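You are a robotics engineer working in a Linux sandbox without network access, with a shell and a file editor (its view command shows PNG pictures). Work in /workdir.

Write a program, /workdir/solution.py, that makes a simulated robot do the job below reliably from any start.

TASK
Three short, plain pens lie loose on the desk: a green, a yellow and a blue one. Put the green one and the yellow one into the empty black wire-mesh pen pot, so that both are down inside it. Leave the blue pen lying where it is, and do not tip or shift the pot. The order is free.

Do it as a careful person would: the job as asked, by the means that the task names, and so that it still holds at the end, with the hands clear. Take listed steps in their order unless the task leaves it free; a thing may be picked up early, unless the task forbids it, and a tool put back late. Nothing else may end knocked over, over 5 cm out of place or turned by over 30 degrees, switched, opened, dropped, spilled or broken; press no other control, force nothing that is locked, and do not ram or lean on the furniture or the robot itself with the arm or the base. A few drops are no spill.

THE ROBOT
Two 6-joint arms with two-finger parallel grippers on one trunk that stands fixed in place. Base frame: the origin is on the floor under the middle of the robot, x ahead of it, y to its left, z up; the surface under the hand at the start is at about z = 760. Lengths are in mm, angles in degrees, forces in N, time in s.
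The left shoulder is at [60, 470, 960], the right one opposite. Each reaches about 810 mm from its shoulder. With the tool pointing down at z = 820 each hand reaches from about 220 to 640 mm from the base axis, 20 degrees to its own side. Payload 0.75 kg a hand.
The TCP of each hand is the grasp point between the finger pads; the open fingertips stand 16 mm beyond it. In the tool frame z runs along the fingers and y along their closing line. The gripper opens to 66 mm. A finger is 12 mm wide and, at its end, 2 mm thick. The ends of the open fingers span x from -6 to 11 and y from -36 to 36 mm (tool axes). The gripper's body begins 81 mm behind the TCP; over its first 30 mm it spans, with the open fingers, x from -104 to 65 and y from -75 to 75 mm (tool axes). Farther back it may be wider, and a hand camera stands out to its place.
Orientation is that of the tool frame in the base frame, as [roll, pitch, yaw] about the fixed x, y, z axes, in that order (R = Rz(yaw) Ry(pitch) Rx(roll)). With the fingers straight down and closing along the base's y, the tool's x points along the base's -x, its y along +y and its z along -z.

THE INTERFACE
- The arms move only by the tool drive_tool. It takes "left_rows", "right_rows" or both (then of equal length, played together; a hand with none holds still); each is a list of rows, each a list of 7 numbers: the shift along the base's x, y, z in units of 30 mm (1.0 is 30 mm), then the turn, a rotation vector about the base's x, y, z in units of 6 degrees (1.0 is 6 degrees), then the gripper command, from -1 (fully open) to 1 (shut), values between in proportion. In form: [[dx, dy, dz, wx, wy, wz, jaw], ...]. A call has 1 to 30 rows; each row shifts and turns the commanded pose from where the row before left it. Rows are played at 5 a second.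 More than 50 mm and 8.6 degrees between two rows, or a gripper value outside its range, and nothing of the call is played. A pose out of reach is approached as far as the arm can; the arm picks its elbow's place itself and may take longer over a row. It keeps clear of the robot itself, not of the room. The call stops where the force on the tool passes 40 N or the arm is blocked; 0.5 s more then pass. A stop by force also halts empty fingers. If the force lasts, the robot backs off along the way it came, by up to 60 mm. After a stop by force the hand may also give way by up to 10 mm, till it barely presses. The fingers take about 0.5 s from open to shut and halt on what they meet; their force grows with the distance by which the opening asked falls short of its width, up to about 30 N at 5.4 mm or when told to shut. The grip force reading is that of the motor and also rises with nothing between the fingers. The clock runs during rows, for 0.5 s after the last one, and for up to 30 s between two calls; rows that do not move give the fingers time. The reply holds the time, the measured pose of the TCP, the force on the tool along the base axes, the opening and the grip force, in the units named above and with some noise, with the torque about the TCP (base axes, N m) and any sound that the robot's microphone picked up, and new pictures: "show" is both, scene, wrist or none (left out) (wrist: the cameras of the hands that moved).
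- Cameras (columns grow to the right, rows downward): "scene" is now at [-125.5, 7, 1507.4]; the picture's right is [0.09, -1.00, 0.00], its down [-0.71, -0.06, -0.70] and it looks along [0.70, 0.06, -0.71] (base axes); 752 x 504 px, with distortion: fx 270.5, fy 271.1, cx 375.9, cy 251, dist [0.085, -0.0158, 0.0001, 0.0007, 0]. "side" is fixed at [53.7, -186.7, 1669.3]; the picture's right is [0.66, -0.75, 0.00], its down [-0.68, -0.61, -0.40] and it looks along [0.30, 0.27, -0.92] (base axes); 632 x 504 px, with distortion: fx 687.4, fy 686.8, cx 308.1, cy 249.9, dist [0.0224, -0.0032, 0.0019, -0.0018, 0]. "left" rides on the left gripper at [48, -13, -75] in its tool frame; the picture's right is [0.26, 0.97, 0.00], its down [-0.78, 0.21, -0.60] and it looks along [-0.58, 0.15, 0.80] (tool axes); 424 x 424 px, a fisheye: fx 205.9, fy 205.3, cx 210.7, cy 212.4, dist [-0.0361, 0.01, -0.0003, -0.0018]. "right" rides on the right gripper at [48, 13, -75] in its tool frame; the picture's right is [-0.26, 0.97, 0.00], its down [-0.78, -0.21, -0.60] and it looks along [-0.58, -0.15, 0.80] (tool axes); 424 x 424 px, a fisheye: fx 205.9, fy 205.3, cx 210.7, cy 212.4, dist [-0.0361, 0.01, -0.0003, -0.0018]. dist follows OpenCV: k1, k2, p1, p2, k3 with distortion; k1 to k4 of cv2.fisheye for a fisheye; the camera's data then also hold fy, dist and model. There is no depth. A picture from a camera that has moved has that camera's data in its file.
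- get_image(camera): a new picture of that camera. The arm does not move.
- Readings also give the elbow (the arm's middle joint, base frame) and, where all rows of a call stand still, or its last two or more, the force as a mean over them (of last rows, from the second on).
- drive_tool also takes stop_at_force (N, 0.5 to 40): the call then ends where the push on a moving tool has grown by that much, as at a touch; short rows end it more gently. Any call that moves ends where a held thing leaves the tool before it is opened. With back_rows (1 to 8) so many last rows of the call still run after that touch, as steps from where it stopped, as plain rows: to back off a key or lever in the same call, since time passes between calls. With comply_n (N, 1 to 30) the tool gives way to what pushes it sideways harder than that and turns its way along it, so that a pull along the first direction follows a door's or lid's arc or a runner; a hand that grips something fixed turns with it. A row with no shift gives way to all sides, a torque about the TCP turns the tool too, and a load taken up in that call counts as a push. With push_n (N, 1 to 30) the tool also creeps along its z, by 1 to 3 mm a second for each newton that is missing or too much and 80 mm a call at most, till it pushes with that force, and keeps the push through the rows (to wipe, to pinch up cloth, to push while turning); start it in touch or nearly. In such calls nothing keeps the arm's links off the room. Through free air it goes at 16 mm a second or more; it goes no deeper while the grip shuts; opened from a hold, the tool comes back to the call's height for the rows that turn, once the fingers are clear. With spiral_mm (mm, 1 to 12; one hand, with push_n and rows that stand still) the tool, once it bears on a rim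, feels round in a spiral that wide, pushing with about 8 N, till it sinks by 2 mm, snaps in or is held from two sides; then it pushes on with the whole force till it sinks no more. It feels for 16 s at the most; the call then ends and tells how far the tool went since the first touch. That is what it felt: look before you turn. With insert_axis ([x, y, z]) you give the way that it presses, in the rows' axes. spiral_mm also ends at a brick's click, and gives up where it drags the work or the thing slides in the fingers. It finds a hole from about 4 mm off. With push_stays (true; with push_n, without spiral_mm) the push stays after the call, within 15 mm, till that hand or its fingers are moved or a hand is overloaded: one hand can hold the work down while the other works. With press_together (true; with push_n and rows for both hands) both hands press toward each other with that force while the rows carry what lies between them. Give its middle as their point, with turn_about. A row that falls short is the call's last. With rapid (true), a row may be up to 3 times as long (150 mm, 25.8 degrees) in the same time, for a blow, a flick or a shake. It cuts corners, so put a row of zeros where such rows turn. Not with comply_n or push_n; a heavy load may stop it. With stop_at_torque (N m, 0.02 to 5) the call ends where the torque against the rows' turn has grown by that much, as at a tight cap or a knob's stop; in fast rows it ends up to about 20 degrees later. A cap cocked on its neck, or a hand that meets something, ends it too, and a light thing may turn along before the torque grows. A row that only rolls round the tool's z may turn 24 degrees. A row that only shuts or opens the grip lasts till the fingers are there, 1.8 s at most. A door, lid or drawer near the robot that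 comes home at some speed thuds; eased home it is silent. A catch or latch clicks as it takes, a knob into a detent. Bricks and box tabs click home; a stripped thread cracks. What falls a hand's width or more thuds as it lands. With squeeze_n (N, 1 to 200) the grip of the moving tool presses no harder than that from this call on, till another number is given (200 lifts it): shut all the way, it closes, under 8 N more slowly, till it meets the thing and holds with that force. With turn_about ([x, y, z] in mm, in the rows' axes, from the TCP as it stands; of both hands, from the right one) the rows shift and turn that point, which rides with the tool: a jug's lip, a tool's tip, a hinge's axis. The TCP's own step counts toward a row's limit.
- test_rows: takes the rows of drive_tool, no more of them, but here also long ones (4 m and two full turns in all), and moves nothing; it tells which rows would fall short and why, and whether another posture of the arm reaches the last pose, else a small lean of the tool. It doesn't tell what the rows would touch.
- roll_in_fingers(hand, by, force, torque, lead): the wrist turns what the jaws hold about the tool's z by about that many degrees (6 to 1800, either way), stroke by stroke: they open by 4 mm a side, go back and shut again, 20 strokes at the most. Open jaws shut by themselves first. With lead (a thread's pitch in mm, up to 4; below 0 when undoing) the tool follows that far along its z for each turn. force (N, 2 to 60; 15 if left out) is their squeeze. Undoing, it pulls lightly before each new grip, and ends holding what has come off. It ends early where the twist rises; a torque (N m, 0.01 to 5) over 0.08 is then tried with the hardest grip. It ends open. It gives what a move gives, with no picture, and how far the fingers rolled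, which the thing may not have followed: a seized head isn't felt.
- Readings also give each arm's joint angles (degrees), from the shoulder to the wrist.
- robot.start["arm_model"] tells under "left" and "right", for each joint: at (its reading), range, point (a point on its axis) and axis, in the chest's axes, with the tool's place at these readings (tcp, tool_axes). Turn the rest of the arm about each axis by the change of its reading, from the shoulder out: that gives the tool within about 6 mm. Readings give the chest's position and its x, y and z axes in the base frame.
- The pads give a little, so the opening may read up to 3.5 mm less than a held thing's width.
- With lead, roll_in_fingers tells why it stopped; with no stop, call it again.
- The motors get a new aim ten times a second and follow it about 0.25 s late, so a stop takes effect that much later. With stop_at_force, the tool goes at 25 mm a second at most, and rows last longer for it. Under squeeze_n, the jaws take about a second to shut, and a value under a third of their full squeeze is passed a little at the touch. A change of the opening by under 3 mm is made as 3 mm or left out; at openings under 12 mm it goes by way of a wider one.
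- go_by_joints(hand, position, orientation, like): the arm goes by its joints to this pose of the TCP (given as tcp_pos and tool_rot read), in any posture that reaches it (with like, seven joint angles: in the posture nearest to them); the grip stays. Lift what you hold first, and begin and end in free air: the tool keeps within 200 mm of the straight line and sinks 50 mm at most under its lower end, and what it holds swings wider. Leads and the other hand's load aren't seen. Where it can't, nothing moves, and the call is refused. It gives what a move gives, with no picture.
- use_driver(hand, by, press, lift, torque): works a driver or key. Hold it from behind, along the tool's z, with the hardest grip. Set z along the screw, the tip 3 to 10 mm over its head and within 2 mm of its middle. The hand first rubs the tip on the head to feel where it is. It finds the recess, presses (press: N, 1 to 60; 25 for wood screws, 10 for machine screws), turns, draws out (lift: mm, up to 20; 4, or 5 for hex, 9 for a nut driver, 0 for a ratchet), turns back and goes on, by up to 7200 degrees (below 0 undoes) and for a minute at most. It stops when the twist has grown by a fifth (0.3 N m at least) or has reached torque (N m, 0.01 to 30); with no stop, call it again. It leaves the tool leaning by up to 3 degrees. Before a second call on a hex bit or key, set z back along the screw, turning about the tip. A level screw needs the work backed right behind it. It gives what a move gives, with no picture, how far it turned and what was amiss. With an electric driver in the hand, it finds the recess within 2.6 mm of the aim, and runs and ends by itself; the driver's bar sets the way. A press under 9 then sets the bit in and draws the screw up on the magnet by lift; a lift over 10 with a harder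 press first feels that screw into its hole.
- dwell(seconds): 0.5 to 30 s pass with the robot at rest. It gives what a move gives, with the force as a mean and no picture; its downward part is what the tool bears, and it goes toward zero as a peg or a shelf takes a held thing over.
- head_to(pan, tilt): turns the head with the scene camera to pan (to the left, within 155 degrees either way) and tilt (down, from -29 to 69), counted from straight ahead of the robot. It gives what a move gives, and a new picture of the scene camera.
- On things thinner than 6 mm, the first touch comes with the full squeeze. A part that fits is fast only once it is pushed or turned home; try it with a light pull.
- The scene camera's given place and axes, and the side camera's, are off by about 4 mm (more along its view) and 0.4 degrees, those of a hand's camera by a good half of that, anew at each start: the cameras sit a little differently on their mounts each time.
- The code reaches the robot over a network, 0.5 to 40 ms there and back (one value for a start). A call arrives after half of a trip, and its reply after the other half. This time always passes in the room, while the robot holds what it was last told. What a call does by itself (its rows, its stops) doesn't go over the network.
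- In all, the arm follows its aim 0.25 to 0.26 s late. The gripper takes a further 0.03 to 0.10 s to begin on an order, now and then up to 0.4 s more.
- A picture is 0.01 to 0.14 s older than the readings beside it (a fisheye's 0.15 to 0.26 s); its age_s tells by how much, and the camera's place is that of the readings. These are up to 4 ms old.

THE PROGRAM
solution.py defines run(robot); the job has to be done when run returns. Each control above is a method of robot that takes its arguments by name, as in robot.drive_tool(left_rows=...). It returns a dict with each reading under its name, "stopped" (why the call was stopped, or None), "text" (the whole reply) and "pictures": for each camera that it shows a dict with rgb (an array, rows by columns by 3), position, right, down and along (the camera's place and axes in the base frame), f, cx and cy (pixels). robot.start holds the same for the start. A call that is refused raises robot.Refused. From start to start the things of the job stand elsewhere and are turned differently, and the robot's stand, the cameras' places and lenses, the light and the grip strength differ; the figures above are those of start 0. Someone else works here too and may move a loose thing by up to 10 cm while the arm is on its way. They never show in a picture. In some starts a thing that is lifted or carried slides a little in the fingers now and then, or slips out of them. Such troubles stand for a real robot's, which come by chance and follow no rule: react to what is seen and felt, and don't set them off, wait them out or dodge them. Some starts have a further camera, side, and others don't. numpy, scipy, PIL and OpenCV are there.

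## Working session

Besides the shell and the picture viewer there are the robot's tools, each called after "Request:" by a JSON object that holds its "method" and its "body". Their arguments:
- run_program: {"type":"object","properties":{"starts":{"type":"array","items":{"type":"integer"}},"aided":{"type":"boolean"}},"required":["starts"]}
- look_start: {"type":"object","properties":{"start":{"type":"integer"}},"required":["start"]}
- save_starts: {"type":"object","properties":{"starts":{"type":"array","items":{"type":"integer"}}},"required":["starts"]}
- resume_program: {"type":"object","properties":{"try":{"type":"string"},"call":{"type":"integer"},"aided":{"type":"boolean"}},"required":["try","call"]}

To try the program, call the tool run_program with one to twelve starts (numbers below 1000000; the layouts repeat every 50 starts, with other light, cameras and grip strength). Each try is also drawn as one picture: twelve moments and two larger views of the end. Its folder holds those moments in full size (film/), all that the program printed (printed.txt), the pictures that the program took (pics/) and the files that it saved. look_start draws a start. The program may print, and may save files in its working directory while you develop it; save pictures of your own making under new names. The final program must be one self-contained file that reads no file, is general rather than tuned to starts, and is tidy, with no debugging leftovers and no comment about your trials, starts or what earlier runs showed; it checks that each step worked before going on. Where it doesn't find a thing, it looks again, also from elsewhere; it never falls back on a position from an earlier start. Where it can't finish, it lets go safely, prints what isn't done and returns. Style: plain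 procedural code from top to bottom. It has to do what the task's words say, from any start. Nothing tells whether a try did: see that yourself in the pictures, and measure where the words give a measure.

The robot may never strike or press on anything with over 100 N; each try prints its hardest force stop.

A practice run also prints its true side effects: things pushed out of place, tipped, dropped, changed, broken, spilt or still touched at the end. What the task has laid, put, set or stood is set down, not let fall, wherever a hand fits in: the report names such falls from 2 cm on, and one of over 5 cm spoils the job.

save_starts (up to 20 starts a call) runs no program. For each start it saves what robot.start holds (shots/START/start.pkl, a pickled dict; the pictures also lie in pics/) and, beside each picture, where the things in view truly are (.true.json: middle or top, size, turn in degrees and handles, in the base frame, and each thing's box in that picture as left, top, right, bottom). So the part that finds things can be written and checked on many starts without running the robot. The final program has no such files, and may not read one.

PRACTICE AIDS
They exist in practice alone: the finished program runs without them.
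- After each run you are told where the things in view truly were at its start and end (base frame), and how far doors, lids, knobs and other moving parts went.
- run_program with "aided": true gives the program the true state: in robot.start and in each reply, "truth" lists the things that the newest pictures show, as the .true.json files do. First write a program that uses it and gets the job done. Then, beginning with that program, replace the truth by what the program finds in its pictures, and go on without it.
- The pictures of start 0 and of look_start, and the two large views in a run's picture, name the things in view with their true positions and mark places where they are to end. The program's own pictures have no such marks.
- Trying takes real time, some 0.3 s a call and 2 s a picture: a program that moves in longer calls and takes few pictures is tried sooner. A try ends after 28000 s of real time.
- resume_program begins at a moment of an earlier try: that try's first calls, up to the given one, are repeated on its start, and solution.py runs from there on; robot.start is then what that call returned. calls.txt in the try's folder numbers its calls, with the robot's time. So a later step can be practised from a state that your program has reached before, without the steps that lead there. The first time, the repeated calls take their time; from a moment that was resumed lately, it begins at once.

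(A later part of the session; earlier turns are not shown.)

View /workdir/v/scene_0.png

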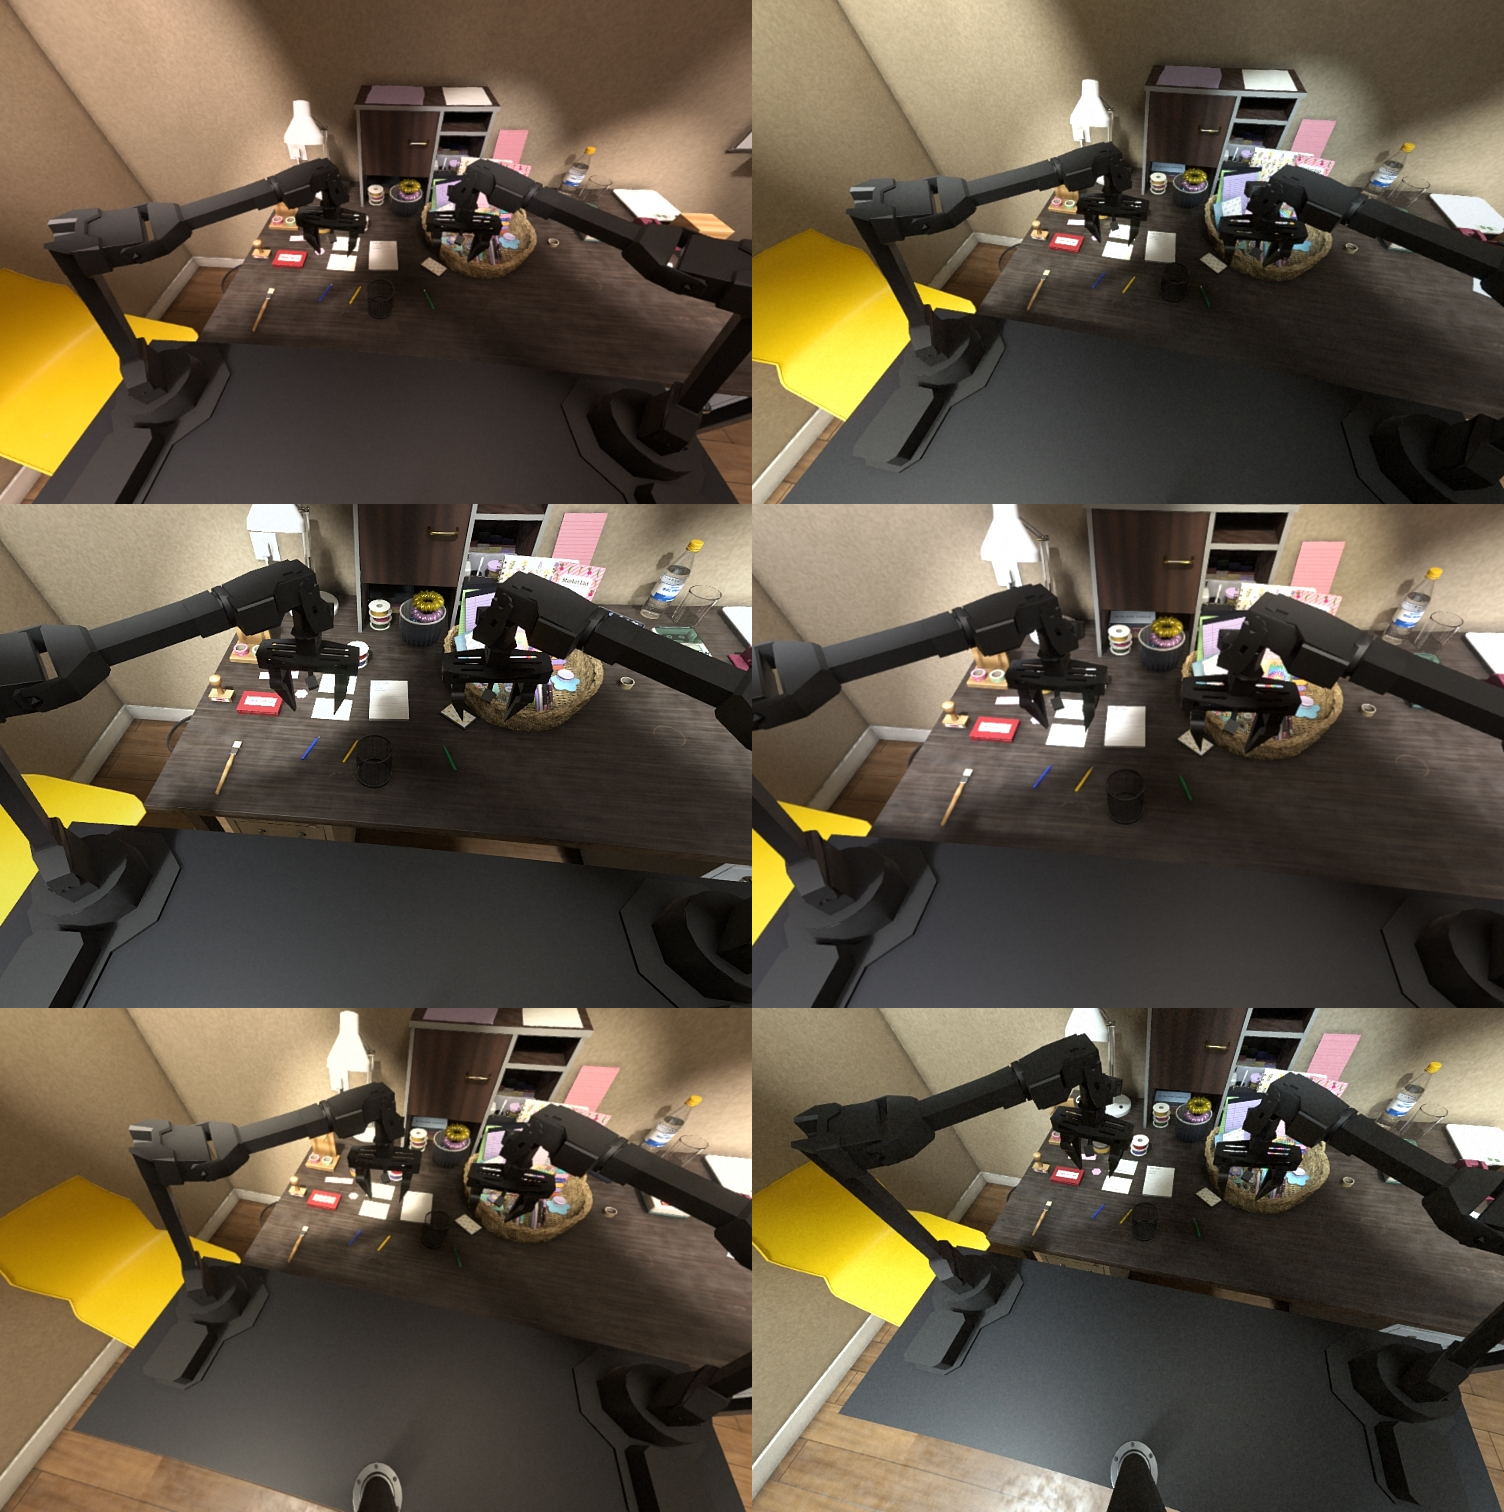

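View /workdir/v/left_0.png

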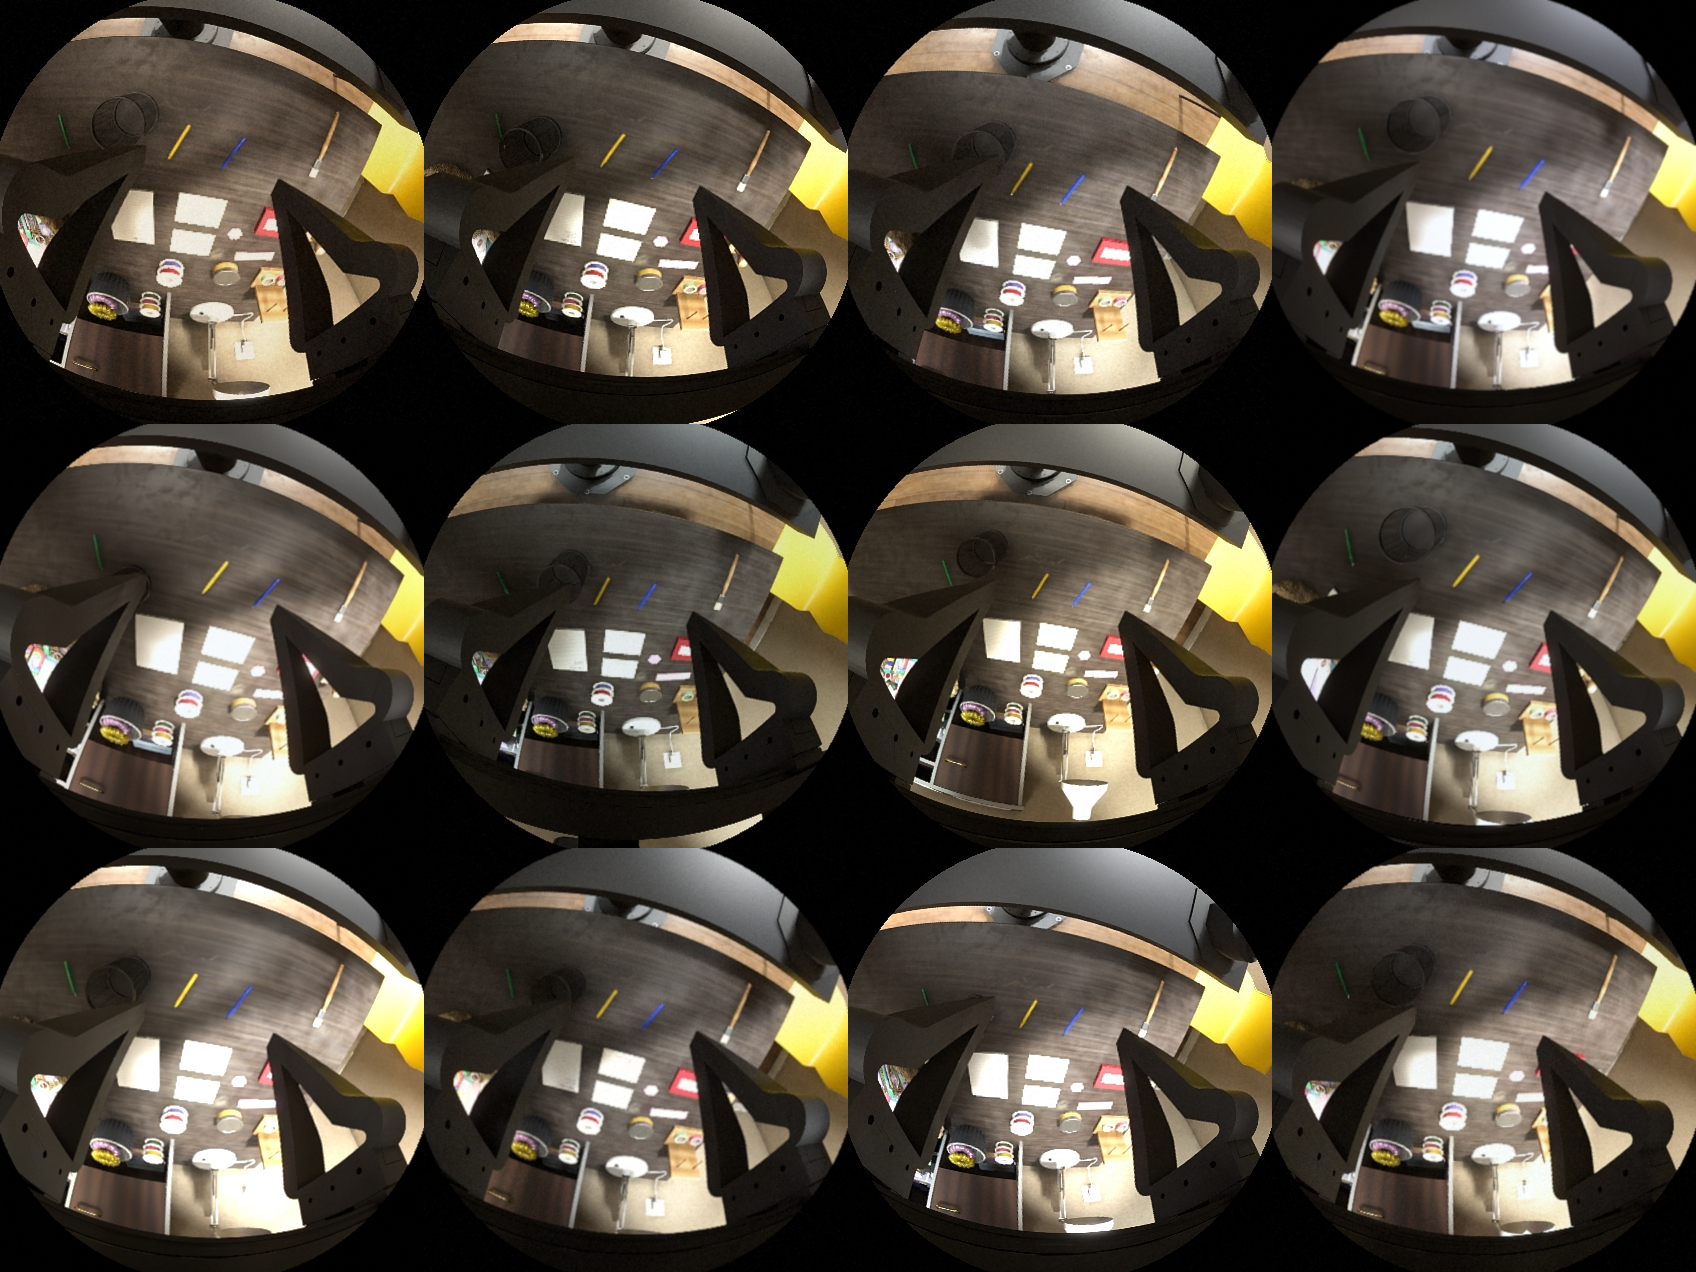

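```bash
cd /workdir; mkdir -p dev; cat > dev/geo.py <<'E'
import numpy as np, cv2, json, glob, pickle
from scipy.spatial.transform import Rotation as Rot
def cam_axes(p): return np.array([p['right'],p['down'],p['along']],float).T
def project(p,P,R=None,t=None):
    R=cam_axes(p) if R is None else R; t=np.array(p['position']) if t is None else t
    q=(np.asarray(P,float)-t)@R
    d=p['dist']
    if p.get('model')=='fisheye':
        r=np.hypot(q[...,0],q[...,1])+1e-9; th=np.arctan2(r,q[...,2]); t2=th*th
        s=th*(1+t2*(d[0]+t2*(d[1]+t2*(d[2]+t2*d[3]))))/r
        x,y=q[...,0]*s,q[...,1]*s
    else:
        a,b=q[...,0]/q[...,2],q[...,1]/q[...,2]; r2=a*a+b*b
        k=1+r2*(d[0]+r2*(d[1]+r2*d[4]))
        x=a*k+2*d[2]*a*b+d[3]*(r2+2*a*a); y=b*k+d[2]*(r2+2*b*b)+2*d[3]*a*b
    return np.stack([p['cx']+p['f']*x,p['cy']+p['fy']*y],-1)
def rays(p,uv):
    uv=np.asarray(uv,float).reshape(-1,1,2)
    K=np.array([[p['f'],0,p['cx']],[0,p['fy'],p['cy']],[0,0,1]])
    if p.get('model')=='fisheye': n=cv2.fisheye.undistortPoints(uv,K,np.array(p['dist'],float))
    else: n=cv2.undistortPoints(uv,K,np.array(p['dist'],float))
    d=np.c_[n.reshape(-1,2),np.ones(len(uv))]; d/=np.linalg.norm(d,axis=1)[:,None]
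    return d@cam_axes(p).T
def onplane(p,uv,z):
    d=rays(p,uv); o=np.array(p['position']); return o+d*((z-o[2])/d[:,2])[:,None]
def truth(s):
    T={}
    for f in glob.glob(f'/workdir/shots/{s}/pics/*.true.json'):
        for t in json.load(open(f))['things']: T[t['name']]=t
    return T
def start(s): return pickle.load(open(f'/workdir/shots/{s}/start.pkl','rb'))
def topview(p,z,x0=200,x1=700,y0=-350,y1=450,res=1.0):
    X,Y=np.meshgrid(np.arange(x1,x0,-res),np.arange(y1,y0,-res),indexing='ij')
    uv=project(p,np.stack([X,Y,np.full_like(X,z)],-1)).astype(np.float32)
    return cv2.remap(p['rgb'],uv[...,0],uv[...,1],cv2.INTER_CUBIC)
E
cat > dev/a1.py <<'E'
import sys; sys.path.insert(0,'/workdir/dev')
from geo import *
from PIL import Image
rows=[]
for s in [0,2,4]:
    st=start(s);T=truth(s); r=[]
    for c in ['scene','left','right']:
        p=st['pictures'][c]
        im=topview(p,763,200,620,-250,350).copy()
        im=(255*(im/255.)**0.6).astype(np.uint8)
        for n in ['green','yellow','blue']:
            t=T[n+' mini pen']; a=np.radians(t['yaw']+90); d=40*np.array([np.cos(a),np.sin(a)])
            for e in (t['centre'][:2]+d,t['centre'][:2]-d): cv2.circle(im,(int(350-e[1]),int(620-e[0])),2,(255,0,0),-1)
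        e=T['pen pot']['centre']; cv2.circle(im,(int(350-e[1]),int(620-e[0])),40,(255,0,0),1)
        r.append(im)
    rows.append(np.hstack(r))
Image.fromarray(np.vstack(rows)).save('/workdir/v/a.png')
for s in range(20):
    st=start(s)
    print(s,[(c,p['rgb'].shape[:2],round(p['f']),np.round(p['position']).tolist()) for c,p in st['pictures'].items() if c in('scene','side')], st['pictures']['left']['f'],st['pictures']['left']['rgb'].shape)
E
python3 dev/a1.py
```

```text
0 [('scene', (504, 752), 270, [-126.0, 7.0, 1507.0]), ('side', (504, 632), 687, [54.0, -187.0, 1669.0])] 205.9 (424, 424, 3)
1 [('scene', (504, 752), 280, [-128.0, 15.0, 1505.0]), ('side', (504, 632), 687, [450.0, -50.0, 1691.0])] 205.9 (424, 424, 3)
2 [('scene', (504, 752), 382, [-131.0, 7.0, 1499.0]), ('side', (504, 632), 664, [483.0, -37.0, 1713.0])] 205.9 (424, 424, 3)
3 [('scene', (504, 752), 381, [-129.0, 8.0, 1502.0]), ('side', (504, 632), 687, [355.0, 54.0, 1722.0])] 205.9 (424, 424, 3)
4 [('scene', (504, 752), 267, [-138.0, 17.0, 1493.0]), ('side', (504, 632), 687, [477.0, -87.0, 1679.0])] 205.9 (424, 424, 3)
5 [('scene', (504, 752), 272, [-140.0, 16.0, 1491.0]), ('side', (504, 632), 687, [549.0, 63.0, 1685.0])] 205.9 (424, 424, 3)
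6 [('scene', (504, 752), 276, [-136.0, -14.0, 1494.0]), ('side', (504, 632), 687, [529.0, -236.0, 2024.0])] 205.9 (424, 424, 3)
7 [('scene', (504, 752), 316, [-140.0, 28.0, 1495.0]), ('side', (504, 632), 687, [434.0, 82.0, 1706.0])] 205.9 (424, 424, 3)
8 [('scene', (504, 752), 364, [-142.0, 18.0, 1489.0]), ('side', (504, 632), 687, [539.0, -7.0, 1674.0])] 205.9 (424, 424, 3)
9 [('scene', (504, 752), 314, [-135.0, 25.0, 1499.0]), ('side', (504, 632), 687, [452.0, 157.0, 1693.0])] 205.9 (424, 424, 3)
10 [('scene', (504, 752), 373, [-125.0, 8.0, 1509.0]), ('side', (504, 632), 687, [524.0, 6.0, 1672.0])] 205.9 (424, 424, 3)
11 [('scene', (504, 752), 292, [-149.0, -14.0, 1482.0]), ('side', (504, 632), 687, [32.0, 164.0, 1662.0])] 205.9 (424, 424, 3)
12 [('scene', (504, 752), 348, [-127.0, 25.0, 1511.0]), ('side', (504, 632), 687, [534.0, 113.0, 1681.0])] 205.9 (424, 424, 3)
13 [('scene', (504, 752), 370, [-148.0, -21.0, 1484.0]), ('side', (504, 632), 687, [33.0, -232.0, 1681.0])] 205.9 (424, 424, 3)
14 [('scene', (504, 752), 305, [-121.0, -8.0, 1511.0]), ('side', (504, 632), 687, [249.0, -56.0, 1730.0])] 205.9 (424, 424, 3)
15 [('scene', (504, 752), 292, [-144.0, 6.0, 1485.0]), ('side', (504, 632), 687, [156.0, -21.0, 1686.0])] 205.9 (424, 424, 3)
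16 [('scene', (504, 752), 335, [-149.0, -19.0, 1483.0]), ('side', (504, 632), 687, [424.0, -43.0, 1705.0])] 205.9 (424, 424, 3)
17 [('scene', (504, 752), 319, [-130.0, 12.0, 1501.0]), ('side', (504, 632), 687, [338.0, -50.0, 1720.0])] 205.9 (424, 424, 3)
18 [('scene', (504, 752), 315, [-132.0, -22.0, 1502.0]), ('side', (504, 632), 687, [516.0, 234.0, 1654.0])] 205.9 (424, 424, 3)
19 [('scene', (504, 752), 345, [-141.0, 4.0, 1487.0]), ('side', (504, 632), 687, [613.0, -112.0, 2017.0])] 205.9 (424, 424, 3)
```

View /workdir/v/a.png

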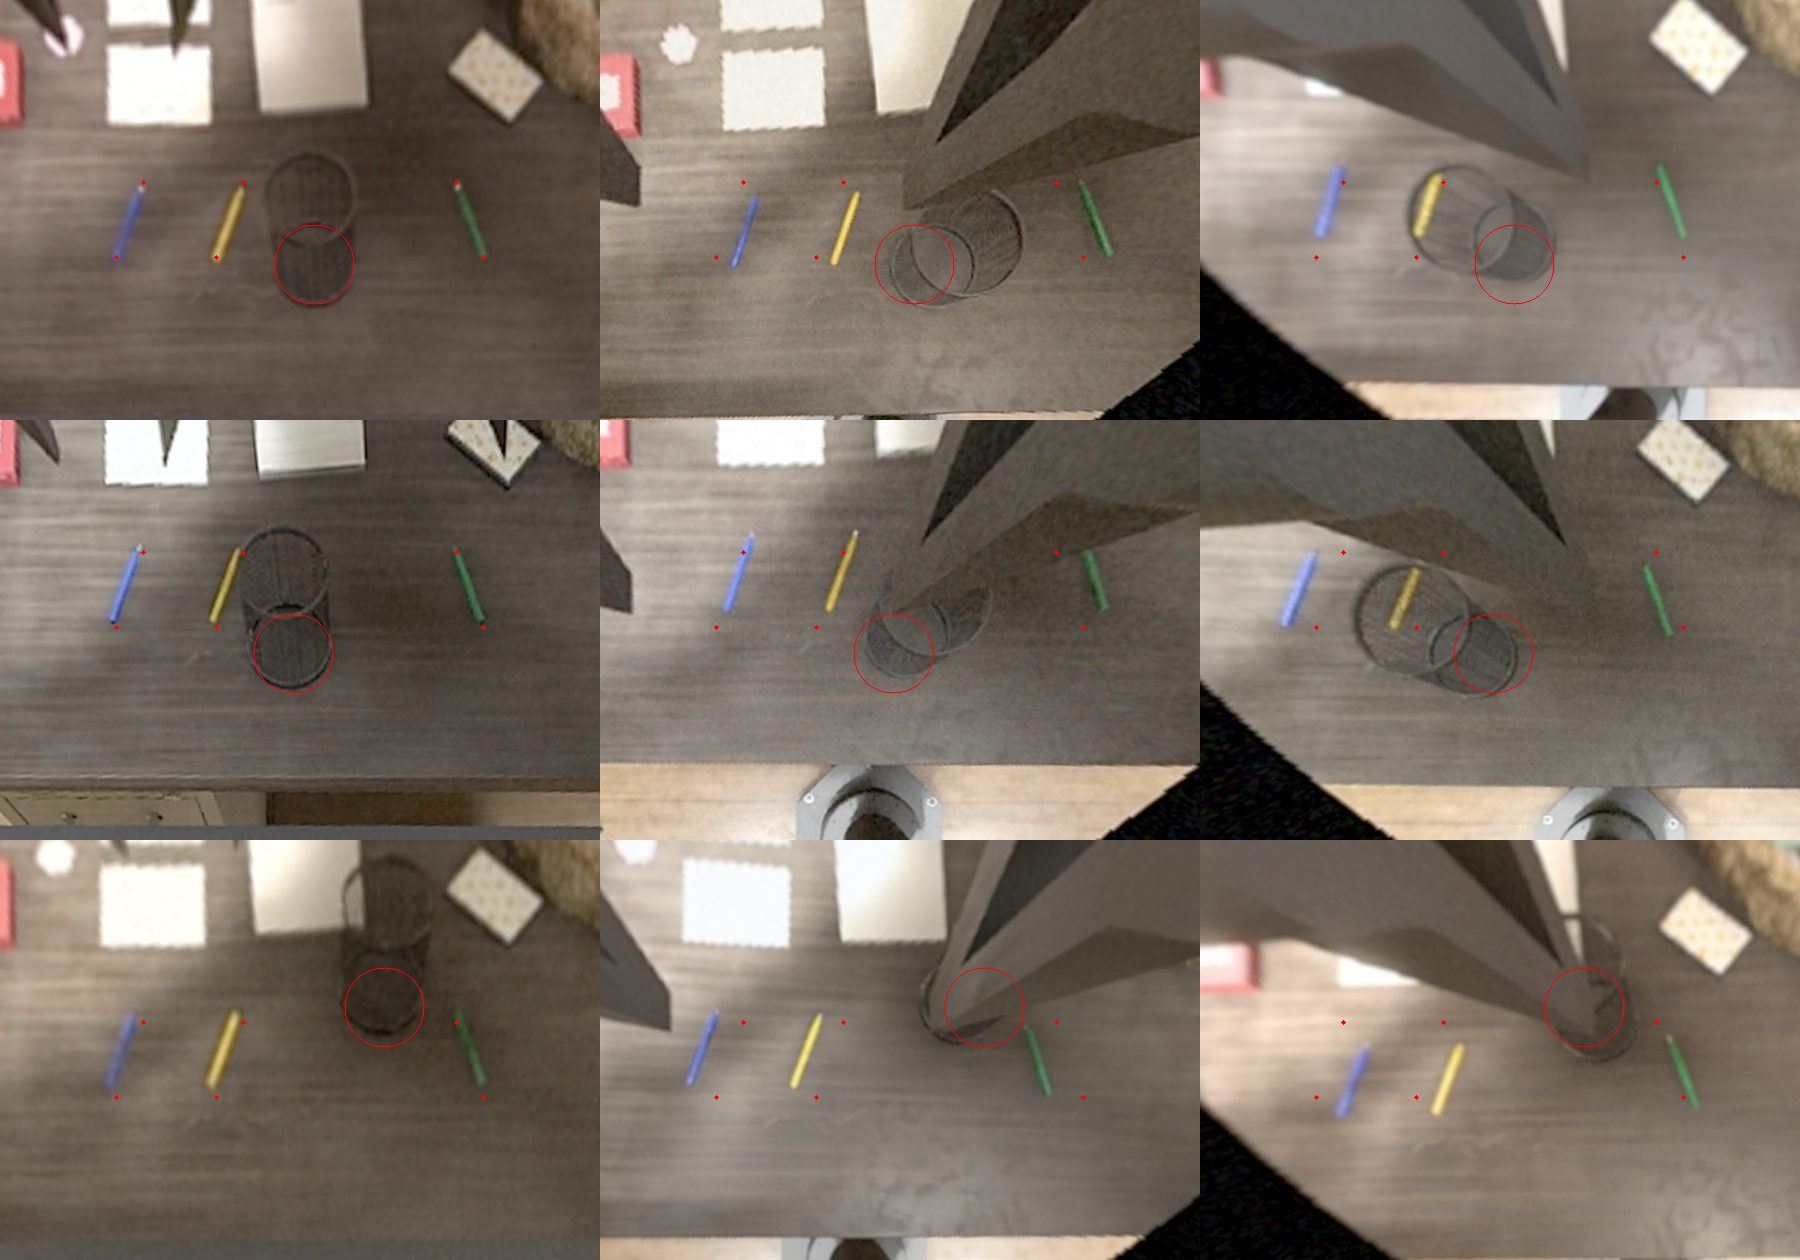

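```bash
cd /workdir; cat > dev/plib.py <<'E'
import numpy as np, cv2, pickle
from scipy.spatial.transform import Rotation as Rot
LOG=[]
def pose(r,h): return np.array(r[h+'_tcp_pos'],float), Rot.from_euler('xyz',r[h+'_tool_rot'],degrees=True)
def tool(heading,pitch,roll=0):
    # heading: azimuth of tool x when pointing down; pitch>0: fingers point toward heading
    return Rot.from_euler('z',heading,degrees=True)*Rot.from_euler('x',roll,degrees=True)*Rot.from_euler('y',-pitch,degrees=True)*Rot.from_euler('x',180,degrees=True)
def rows_to(p0,R0,p1,R1,jaw,step=30,turn=6,hold=0):
    d=np.array(p1,float)-p0; w=np.degrees((R1*R0.inv()).as_rotvec())
    n=max(1,int(np.ceil(max(np.linalg.norm(d)/step,np.linalg.norm(w)/turn))))
    return [[*(d/n/30),*(w/n/6),jaw] for _ in range(n)]+[[0,0,0,0,0,0,jaw]]*hold
def rep(r,h,tag=''):
    print(tag,'t',r['time'],r[h+'_tcp_pos'],r[h+'_tool_rot'],'F',r[h+'_wrist_force'],'w',r[h+'_grip_width'],r[h+'_gripper_force'],'q',r[h+'_joint angles'],r['stopped'])
    LOG.append((tag,r))
def drive(robot,h,rows,show=None,**k):
    for i in range(0,len(rows),30):
        kk=dict(k)
        if show and i+30>=len(rows): kk['show']=show
        r=robot.drive_tool(**{h+'_rows':[[float(x) for x in q] for q in rows[i:i+30]]},**kk)
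        if r['stopped']: break
    return r
def save(): pickle.dump(LOG,open('log.pkl','wb'))
E
cat > dev/p1.py <<'E'
def run(robot):
    r=robot.start; rep(r,'left','start')
    h='left'
    for i in range(3):
        r=drive(robot,h,[[0,0,0,0,0,0,-1]]*2); rep(r,h,'zero')
    print(r['text'])
    for d in (1,1,-1,-1):
        r=drive(robot,h,[[d,0,0,0,0,0,-1]]); rep(r,h,'x%d'%d)
    for d in (.1,.1,.1,-.1,-.1,-.1):
        r=drive(robot,h,[[0,0,d,0,0,0,-1]]); rep(r,h,'z%.1f'%d)
    for j in (-.5,0,.4,.8,1):
        r=drive(robot,h,[[0,0,0,0,0,0,j]]*3,show='wrist'); rep(r,h,'jaw%.1f'%j)
    print(r['text'])
    p,R=pose(r,h)
    t=robot.test_rows(left_rows=rows_to(p,R,[400,120,800],tool(160,0),1,step=100,turn=30)); print(t)
    t=robot.test_rows(left_rows=rows_to(p,R,[371,131,775],tool(160,-45),1,step=100,turn=30)); print(t)
    t=robot.test_rows(left_rows=rows_to(p,R,[300,131,775],tool(160,-55),1,step=100,turn=30)); print(t)
    # left gripper held up for the right camera
    r=drive(robot,h,rows_to(p,R,[380,60,1000],tool(180,0),.8,hold=2)); rep(r,h,'pose')
    p2,R2=pose(r,'right')
    r=drive(robot,'right',rows_to(p2,R2,[330,-170,1020],tool(-90,-55),-1,hold=2),show='both'); rep(r,'right','look')
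    for k in range(4):
        r=drive(robot,h,[[0,0,0,0,0,-45/36,.8]]*6+[[0,0,0,0,0,0,.8]]*2); rep(r,h,'turn')
        r2=robot.get_image(camera='right'); LOG.append(('img',r2))
        if k==0: print({a:b for a,b in r2.items() if a!='pictures'})
        r2=robot.get_image(camera='scene'); LOG.append(('img',r2))
    r=robot.head_to(pan=0,tilt=50); rep(r,h,'head')
    save()
E
cat dev/plib.py dev/p1.py > solution.py
```

```text
(no output)
```

Request:
{"method": "run_program", "body": {"starts": [2], "aided": true}}

```text
start 2: the program ran to its end; ended at 34 s after 36 calls; force stops 0; side effects: none; picture: runs/002_start2/film.png
truly, at the start (base frame, mm): green mini pen middle [450.0, -120.0, 763.0], turned -70.0 degrees; pen pot middle [387.0, 57.0, 809.0], turned 92.0 degrees; yellow mini pen middle [450.0, 120.0, 763.0], turned -110.0 degrees; blue mini pen middle [450.0, 220.0, 763.0], turned -110.0 degrees; paste brush middle [373.0, 400.0, 765.0], turned -90.0 degrees; floral pocket mirror middle [591.0, -145.0, 765.0], turned -130.0 degrees; cream note card middle [590.0, 190.0, 761.0], turned -90.0 degrees; lemon print bag clip lever middle [627.0, -268.0, 781.0], turned to -0.0 degrees (shut 0.0, open 20.0); lemon print bag clip middle [630.0, -267.0, 775.0], turned -69.0 degrees; order pad middle [635.0, 40.0, 764.0], turned -86.0 degrees; ink pad lid middle [584.0, 380.0, 775.0], turned to -0.0 degrees (shut 0.0, open 178.0); ink pad middle [584.0, 380.0, 767.0], turned -90.0 degrees; paper flower middle [640.0, 285.0, 760.0], turned -80.0 degrees; pink flower magnet middle [688.0, -202.0, 783.0], turned -90.0 degrees
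truly, at the end (base frame, mm): green mini pen middle [450.0, -120.0, 763.0], turned -70.0 degrees; pen pot middle [387.0, 57.0, 809.0], turned 92.0 degrees; yellow mini pen middle [450.0, 120.0, 763.0], turned -110.0 degrees; blue mini pen middle [450.0, 220.0, 763.0], turned -110.0 degrees; cream note card middle [590.0, 190.0, 761.0], turned -90.0 degrees; order pad middle [635.0, 40.0, 764.0], turned -86.0 degrees; floral pocket mirror middle [591.0, -145.0, 765.0], turned -130.0 degrees; lemon print bag clip lever middle [627.0, -268.0, 781.0], turned to -0.0 degrees (shut 0.0, open 20.0); paste brush middle [373.0, 400.0, 765.0], turned -90.0 degrees; green note card middle [690.0, 190.0, 761.0], turned -90.0 degrees; paper flower middle [640.0, 285.0, 760.0], turned -80.0 degrees; long marker cap middle [621.0, -368.0, 775.0], turned 83.0 degrees; pink flower magnet middle [688.0, -202.0, 783.0], turned -90.0 degrees; ink pad lid middle [584.0, 380.0, 775.0], turned to -0.0 degrees (shut 0.0, open 178.0); yellow flower magnet middle [686.0, -226.0, 783.0], turned -90.0 degrees; ink pad middle [584.0, 380.0, 767.0], turned -90.0 degrees
truly, parts that move: lemon print bag clip lever turns from 0 (shut) to 20 (open) degrees: -0 at the start, -0 to -0 on the way, -0 at the end; ink pad lid turns from 0 (shut) to 178 (open) degrees: -0 at the start, -0 to -0 on the way, -0 at the end
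50.0, 220.0, 763.0], 'size': [7.0, 7.0, 80.0], 'yaw': -110.0, 'tilt': 90, 'foot_top_z': [760.0, 767.0]}, {'name': 'cream note card', 'centre': [590.0, 190.0, 761.0], 'size': [100.0, 75.0, 1.0], 'yaw': -90.0, 'tilt': 0, 'foot_top_z': [760.0, 761.0]}, {'name': 'order pad', 'centre': [635.0, 40.0, 764.0], 'size': [105.0, 148.0, 8.0], 'yaw': -86.0, 'tilt': 0, 'foot_top_z': [760.0, 768.0]}, {'name': 'floral pocket mirror', 'centre': [591.0, -145.0, 765.0], 'size': [85.0, 56.0, 9.0], 'yaw': -130.0, 'tilt': 0, 'foot_top_z': [760.0, 769.0]}, {'name': 'lemon print bag clip lever', 'centre': [627.0, -268.0, 781.0], 'moves': 'turns', 'axis': [-0.35, 0.94, 0.0], 'pivot': [626.0, -269.0, 780.0], 'now': -0.0, 'shut_open': [0.0, 20.0]}, {'name': 'paste brush', 'centre': [373.0, 400.0, 765.0], 'size': [18.0, 11.0, 155.0], 'yaw': -90.0, 'tilt': 90, 'foot_top_z': [760.0, 771.0]}, {'name': 'green note card', 'centre': [690.0, 190.0, 761.0], 'size': [100.0, 75.0, 1.0], 'yaw': -90.0, 'tilt': 0, 'foot_top_z': [760.0, 761.0]}, {'name': 'paper flower', 'centre': [640.0, 285.0, 760.0], 'size': [36.0, 31.0, 1.0], 'yaw': -80.0, 'tilt': 0, 'foot_top_z': [760.0, 761.0]}, {'name': 'long marker cap', 'centre': [621.0, -368.0, 775.0], 'size': [12.0, 12.0, 29.0], 'yaw': 83.0, 'tilt': 90, 'foot_top_z': [769.0, 781.0]}, {'name': 'pink flower magnet', 'centre': [688.0, -202.0, 783.0], 'size': [20.0, 20.0, 10.0], 'yaw': -90.0, 'tilt': 0, 'foot_top_z': [778.0, 788.0]}, {'name': 'yellow flower magnet', 'centre': [686.0, -226.0, 783.0], 'size': [20.0, 20.0, 10.0], 'yaw': -90.0, 'tilt': 0, 'foot_top_z': [778.0, 788.0]}, {'name': 'ink pad lid', 'centre': [584.0, 380.0, 775.0], 'handles': [[548.0, 380.0, 773.0]], 'moves': 'turns', 'axis': [0.0, 1.0, 0.0], 'pivot': [620.0, 380.0, 770.0], 'now': -0.0, 'shut_open':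 [0.0, 178.0]}, {'name': 'ink pad', 'centre': [584.0, 380.0, 767.0], 'size': [110.0, 72.0, 14.0], 'yaw': -90.0, 'tilt': 0, 'foot_top_z': [760.0, 773.0]}]}
turn t 27.9 [377.3, 62.1, 1008.3] [-177.7, 0.6, 90.3] F [-11.8, 13.8, -5.0] w 6.0 0.0 q [51.3, 35.4, 0.0, 47.3, 2.2, 98.3, -38.2] None
turn t 30.1 [378.9, 63.0, 1008.0] [-177.3, 1.2, 45.4] F [-19.3, 23.6, -10.8] w 6.0 0.0 q [51.3, 37.4, 0.0, 44.0, 1.5, 101.2, -83.1] None
turn t 32.4 [379.2, 63.2, 1007.7] [-177.4, 2.0, 0.5] F [-17.6, 23.6, -11.0] w 6.0 0.1 q [51.9, 38.2, 0.0, 42.6, 0.0, 102.4, -127.7] None
head t 33.6 [379.2, 63.0, 1007.8] [-177.4, 2.0, 0.5] F [-16.2, 21.5, -9.1] w 6.0 0.1 q [51.9, 38.2, 0.0, 42.5, 0.0, 102.5, -127.7] None
```

```bash
cd /workdir; ls runs/002_start2 runs/002_start2/pics; cut -c1-420 runs/002_start2/printed.txt | grep -v '^right_\|^chest'
```

```text
runs/002_start2:
calls.txt
film
film.png
log.pkl
pics
printed.txt
solution.py

runs/002_start2/pics:
000_left.json
000_left.png
000_right.json
000_right.png
000_scene.json
000_scene.png
000_side.json
000_side.png
016_left.json
016_left.png
017_left.json
017_left.png
018_left.json
018_left.png
019_left.json
019_left.png
021_left.json
021_left.png
026_right.json
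026_right.png
026_scene.json
026_scene.png
028_right.json
028_right.png
029_scene.json
029_scene.png
031_right.json
031_right.png
032_scene.json
032_scene.png
034_right.json
034_right.png
035_scene.json
035_scene.png
037_right.json
037_right.png
038_scene.json
038_scene.png
039_scene.json
039_scene.png
start t 0.0 [323.7, 143.7, 1044.1] [179.5, -0.5, 179.9] F [-0.3, -0.5, 0.4] w 66.0 0.0 q [51.1, 12.3, 0.0, 77.1, 0.1, 91.4, 50.9] None
zero t 1.0 [323.7, 143.7, 1044.1] [179.5, -0.5, 179.9] F [-2.1, 1.1, -1.1] w 66.0 0.0 q [51.1, 12.3, 0.0, 77.1, 0.1, 91.4, 50.9] None
zero t 1.9 [323.7, 143.7, 1044.2] [179.5, -0.5, 179.9] F [-1.6, 2.2, -1.5] w 66.0 0.0 q [51.0, 12.3, 0.0, 77.1, 0.1, 91.4, 50.9] None
zero t 2.9 [323.7, 143.7, 1044.2] [179.5, -0.5, 179.9] F [-2.1, 1.8, -1.0] w 66.0 0.1 q [51.0, 12.3, 0.0, 77.1, 0.1, 91.4, 50.9] None
time: 2.9
left_tcp_pos: [323.7, 143.7, 1044.2]
left_tool_rot: [179.5, -0.5, 179.9]
left_wrist_force: [-2.1, 1.8, -1.0]
left_mean force: [-1.55, 1.65, -1.29]
left_ft_torque: [-0.11, -0.17, 0.03]
left_grip_width: 66.0
left_gripper_force: 0.1
left_joint angles: [51.0, 12.3, 0.0, 77.1, 0.1, 91.4, 50.9]
left_elbow: [137.1, 374.8, 1240.1]
left joints allow a turn about the tool's z of: [220.0, -120.0]
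head pan, tilt: [5.3, 51.7]
x1 t 3.6 [349.8, 144.3, 1045.5] [179.7, -0.3, -180.0] F [-13.0, 13.3, -9.0] w 66.0 0.0 q [48.3, 15.5, 0.0, 72.1, 0.1, 92.8, 48.2] None
x1 t 4.3 [380.8, 144.7, 1046.7] [179.7, -0.4, 179.9] F [-14.9, 14.3, -9.1] w 66.0 0.0 q [45.3, 20.2, 0.0, 64.8, 0.1, 95.4, 45.3] None
x-1 t 5.1 [357.5, 143.4, 1037.3] [178.6, -1.4, 179.9] F [15.3, -15.3, 6.7] w 66.0 0.1 q [47.6, 17.9, 0.0, 70.2, 0.1, 93.9, 47.5] None
x-1 t 5.8 [326.2, 142.1, 1037.6] [178.6, -1.3, 179.9] F [13.9, -15.6, 6.5] w 66.0 0.0 q [50.9, 13.8, 0.0, 76.2, 0.1, 92.0, 50.8] None
z0.1 t 6.6 [324.8, 142.7, 1037.3] [178.5, -1.4, 179.9] F [3.5, -3.8, -4.7] w 66.0 0.0 q [51.0, 13.6, 0.0, 76.6, 0.1, 92.0, 50.9] None
z0.1 t 7.3 [324.0, 143.3, 1039.4] [178.3, -1.5, 179.9] F [-0.6, 1.7, -9.3] w 66.0 0.1 q [51.0, 13.5, 0.0, 76.2, 0.1, 92.5, 50.9] None
z0.1 t 8.1 [323.9, 143.6, 1040.8] [178.3, -1.6, 179.9] F [-1.7, 1.0, -9.9] w 66.0 0.1 q [51.0, 13.5, 0.0, 76.0, 0.1, 92.8, 50.9] None
z-0.1 t 8.8 [323.9, 143.3, 1041.3] [178.3, -1.5, 179.9] F [5.7, -6.4, -0.8] w 66.0 0.0 q [51.0, 13.5, 0.0, 75.9, 0.1, 92.9, 50.9] None
z-0.1 t 9.6 [325.4, 141.8, 1041.5] [178.8, -1.2, 179.9] F [11.0, -14.1, 6.6] w 66.0 0.0 q [51.0, 13.5, 0.0, 75.9, 0.1, 92.4, 50.9] None
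z-0.1 t 10.3 [325.1, 142.1, 1038.0] [178.7, -1.2, 179.9] F [11.0, -14.0, 6.3] w 66.0 0.1 q [51.0, 13.5, 0.0, 76.6, 0.2, 91.7, 50.9] None
jaw-0.5 t 11.7 [325.5, 141.8, 1036.4] [178.8, -1.0, 179.9] F [12.1, -15.2, 5.7] w 50.0 0.1 q [51.0, 13.4, 0.0, 76.9, 0.1, 91.3, 50.9] None
jaw0.0 t 13.0 [325.0, 142.6, 1036.9] [178.6, -1.2, 179.9] F [4.1, -4.9, -0.6] w 32.8 0.1 q [51.0, 13.4, 0.0, 76.9, 0.1, 91.5, 50.9] None
jaw0.4 t 14.4 [325.4, 142.3, 1036.6] [178.7, -1.0, 179.9] F [13.1, -15.0, 5.8] w 20.0 0.0 q [51.0, 13.4, 0.0, 77.0, 0.0, 91.3, 50.9] None
jaw0.8 t 15.7 [325.0, 142.1, 1036.7] [178.8, -1.1, 179.9] F [4.8, -6.8, -1.6] w 6.0 0.2 q [51.0, 13.3, 0.0, 77.0, 0.1, 91.3, 50.9] None
jaw1.0 t 17.1 [324.7, 142.5, 1037.0] [178.7, -1.2, 179.9] F [1.4, -2.4, -2.9] w 0.0 25.7 q [51.0, 13.3, 0.0, 77.0, 0.2, 91.4, 50.9] None
time: 17.1
left_tcp_pos: [324.7, 142.5, 1037.0]
left_tool_rot: [178.7, -1.2, 179.9]
left_wrist_force: [1.4, -2.4, -2.9]
left_mean force: [3.46, -4.5, -2.67]
left_ft_torque: [-0.36, -0.23, -0.01]
left_grip_width: 0.0
left_gripper_force: 25.7
left_joint angles: [51.0, 13.3, 0.0, 77.0, 0.2, 91.4, 50.9]
left_elbow: [140.0, 370.8, 1238.0]
left joints allow a turn about the tool's z of: [220.0, -120.0]
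head pan, tilt: [5.3, 51.7]
{'stopped': None, 'text': 'every row is in reach', 'every row is in reach': '', 'truth': [{'name': 'green mini pen', 'centre': [450.0, -120.0, 763.0], 'size': [7.0, 7.0, 80.0], 'yaw': -70.0, 'tilt': 90, 'foot_top_z': [760.0, 767.0]}, {'name': 'pen pot', 'centre': [387.0, 57.0, 809.0], 'size': [80.0, 80.0, 98.0], 'yaw': 92.0, 'tilt': 0, 'foot_top_z': [760.0, 858.0]}, {'name': 'yellow mini pen', 'centre': [450.0, 120.0
{'stopped': None, 'text': 'every row is in reach', 'every row is in reach': '', 'truth': [{'name': 'green mini pen', 'centre': [450.0, -120.0, 763.0], 'size': [7.0, 7.0, 80.0], 'yaw': -70.0, 'tilt': 90, 'foot_top_z': [760.0, 767.0]}, {'name': 'pen pot', 'centre': [387.0, 57.0, 809.0], 'size': [80.0, 80.0, 98.0], 'yaw': 92.0, 'tilt': 0, 'foot_top_z': [760.0, 858.0]}, {'name': 'yellow mini pen', 'centre': [450.0, 120.0
{'stopped': None, 'text': 'every row is in reach', 'every row is in reach': '', 'truth': [{'name': 'green mini pen', 'centre': [450.0, -120.0, 763.0], 'size': [7.0, 7.0, 80.0], 'yaw': -70.0, 'tilt': 90, 'foot_top_z': [760.0, 767.0]}, {'name': 'pen pot', 'centre': [387.0, 57.0, 809.0], 'size': [80.0, 80.0, 98.0], 'yaw': 92.0, 'tilt': 0, 'foot_top_z': [760.0, 858.0]}, {'name': 'yellow mini pen', 'centre': [450.0, 120.0
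pose t 18.9 [377.7, 64.2, 1008.8] [-179.1, 0.7, 179.9] F [-15.3, 21.1, -9.7] w 6.0 0.0 q [51.9, 32.9, 0.0, 51.6, 0.0, 94.4, 51.8] None
look t 23.5 [329.2, -170.9, 1028.4] [179.4, 55.4, -89.9] F [-0.5, 1.4, 5.3] w 66.0 0.1 q [26.4, -5.8, 0.0, 120.0, 63.4, 56.1, -97.5] None
turn t 25.7 [376.9, 62.5, 1009.0] [-178.5, 0.5, 135.2] F [-6.9, 7.4, -1.6] w 6.0 0.1 q [51.6, 33.6, 0.0, 50.4, 1.4, 95.4, 6.9] None
{'stopped': None, 'text': 'taken', 'taken': '', 'truth': [{'name': 'green mini pen', 'centre': [450.0, -120.0, 763.0], 'size': [7.0, 7.0, 80.0], 'yaw': -70.0, 'tilt': 90, 'foot_top_z': [760.0, 767.0]}, {'name': 'pen pot', 'centre': [387.0, 57.0, 809.0], 'size': [80.0, 80.0, 98.0], 'yaw': 92.0, 'tilt': 0, 'foot_top_z': [760.0, 858.0]}, {'name': 'yellow mini pen', 'centre': [450.0, 120.0, 763.0], 'size': [7.0, 7.0, 80.
turn t 27.9 [377.3, 62.1, 1008.3] [-177.7, 0.6, 90.3] F [-11.8, 13.8, -5.0] w 6.0 0.0 q [51.3, 35.4, 0.0, 47.3, 2.2, 98.3, -38.2] None
turn t 30.1 [378.9, 63.0, 1008.0] [-177.3, 1.2, 45.4] F [-19.3, 23.6, -10.8] w 6.0 0.0 q [51.3, 37.4, 0.0, 44.0, 1.5, 101.2, -83.1] None
turn t 32.4 [379.2, 63.2, 1007.7] [-177.4, 2.0, 0.5] F [-17.6, 23.6, -11.0] w 6.0 0.1 q [51.9, 38.2, 0.0, 42.6, 0.0, 102.4, -127.7] None
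head t 33.6 [379.2, 63.0, 1007.8] [-177.4, 2.0, 0.5] F [-16.2, 21.5, -9.1] w 6.0 0.1 q [51.9, 38.2, 0.0, 42.5, 0.0, 102.5, -127.7] None
```

View /workdir/runs/002_start2/film.png

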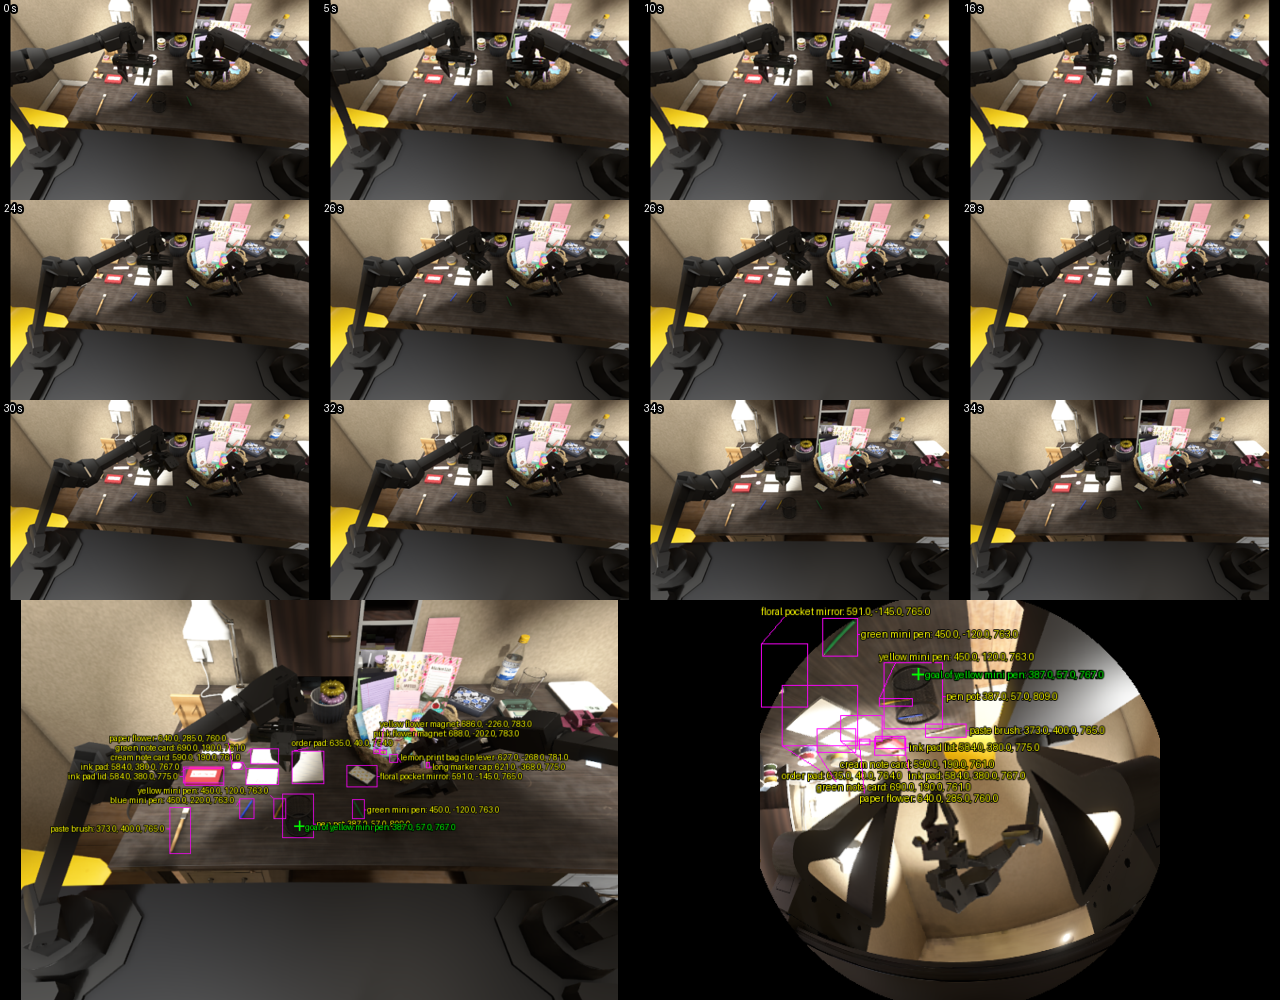

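```bash
cd /workdir; cat > dev/a2.py <<'E'
import sys; sys.path.insert(0,'/workdir/dev')
from geo import *
from plib import pose
from PIL import Image
L=pickle.load(open('runs/002_start2/log.pkl','rb'))
ims=[];last=None
for tag,r in L:
    if 'left_tcp_pos' in r: last=r
    if 'right' in r.get('pictures',{}) and tag!='start':
        p=r['pictures']['right']; t,R=pose(last,'left'); M=R.as_matrix()
        v=t-p['position']; z=M[:,2]; u=np.cross(z,v); u/=np.linalg.norm(u)
        print(tag,'u in tool',np.round(u@M,2),'cam in tool',np.round((p['position']-t)@M))
        s=2.0
        A,B=np.meshgrid(np.arange(-130,130,1/s),np.arange(-220,50,1/s))
        uv=project(p,t+A[...,None]*u+B[...,None]*z).astype(np.float32)
        im=cv2.remap(p['rgb'],uv[...,0],uv[...,1],cv2.INTER_CUBIC); im=(255*(im/255.)**0.55).astype(np.uint8)
        for a in range(-120,130,20):
            for b in range(-220,50,20): cv2.circle(im,(int((a+130)*s),int((b+220)*s)),1 if a or b else 4,(255,0,0),-1)
        ims.append(im)
ims.append(cv2.resize([r for t,r in L if t=='jaw0.8'][0]['pictures']['left']['rgb'],ims[0].shape[1::-1]))
Image.fromarray(np.vstack([np.hstack(ims[:3]),np.hstack(ims[3:])])).save('v/a.png')
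E
python3 dev/a2.py
```

```text
look u in tool [-0.98 -0.18  0.  ] cam in tool [  60. -324.  -17.]
img u in tool [-0.83  0.56 -0.  ] cam in tool [-185. -272.  -13.]
img u in tool [-0.19  0.98  0.  ] cam in tool [-322.  -63.  -16.]
img u in tool [0.55 0.83 0.  ] cam in tool [-274.  182.  -24.]
img u in tool [ 0.98  0.2  -0.  ] cam in tool [-66. 322. -34.]
```

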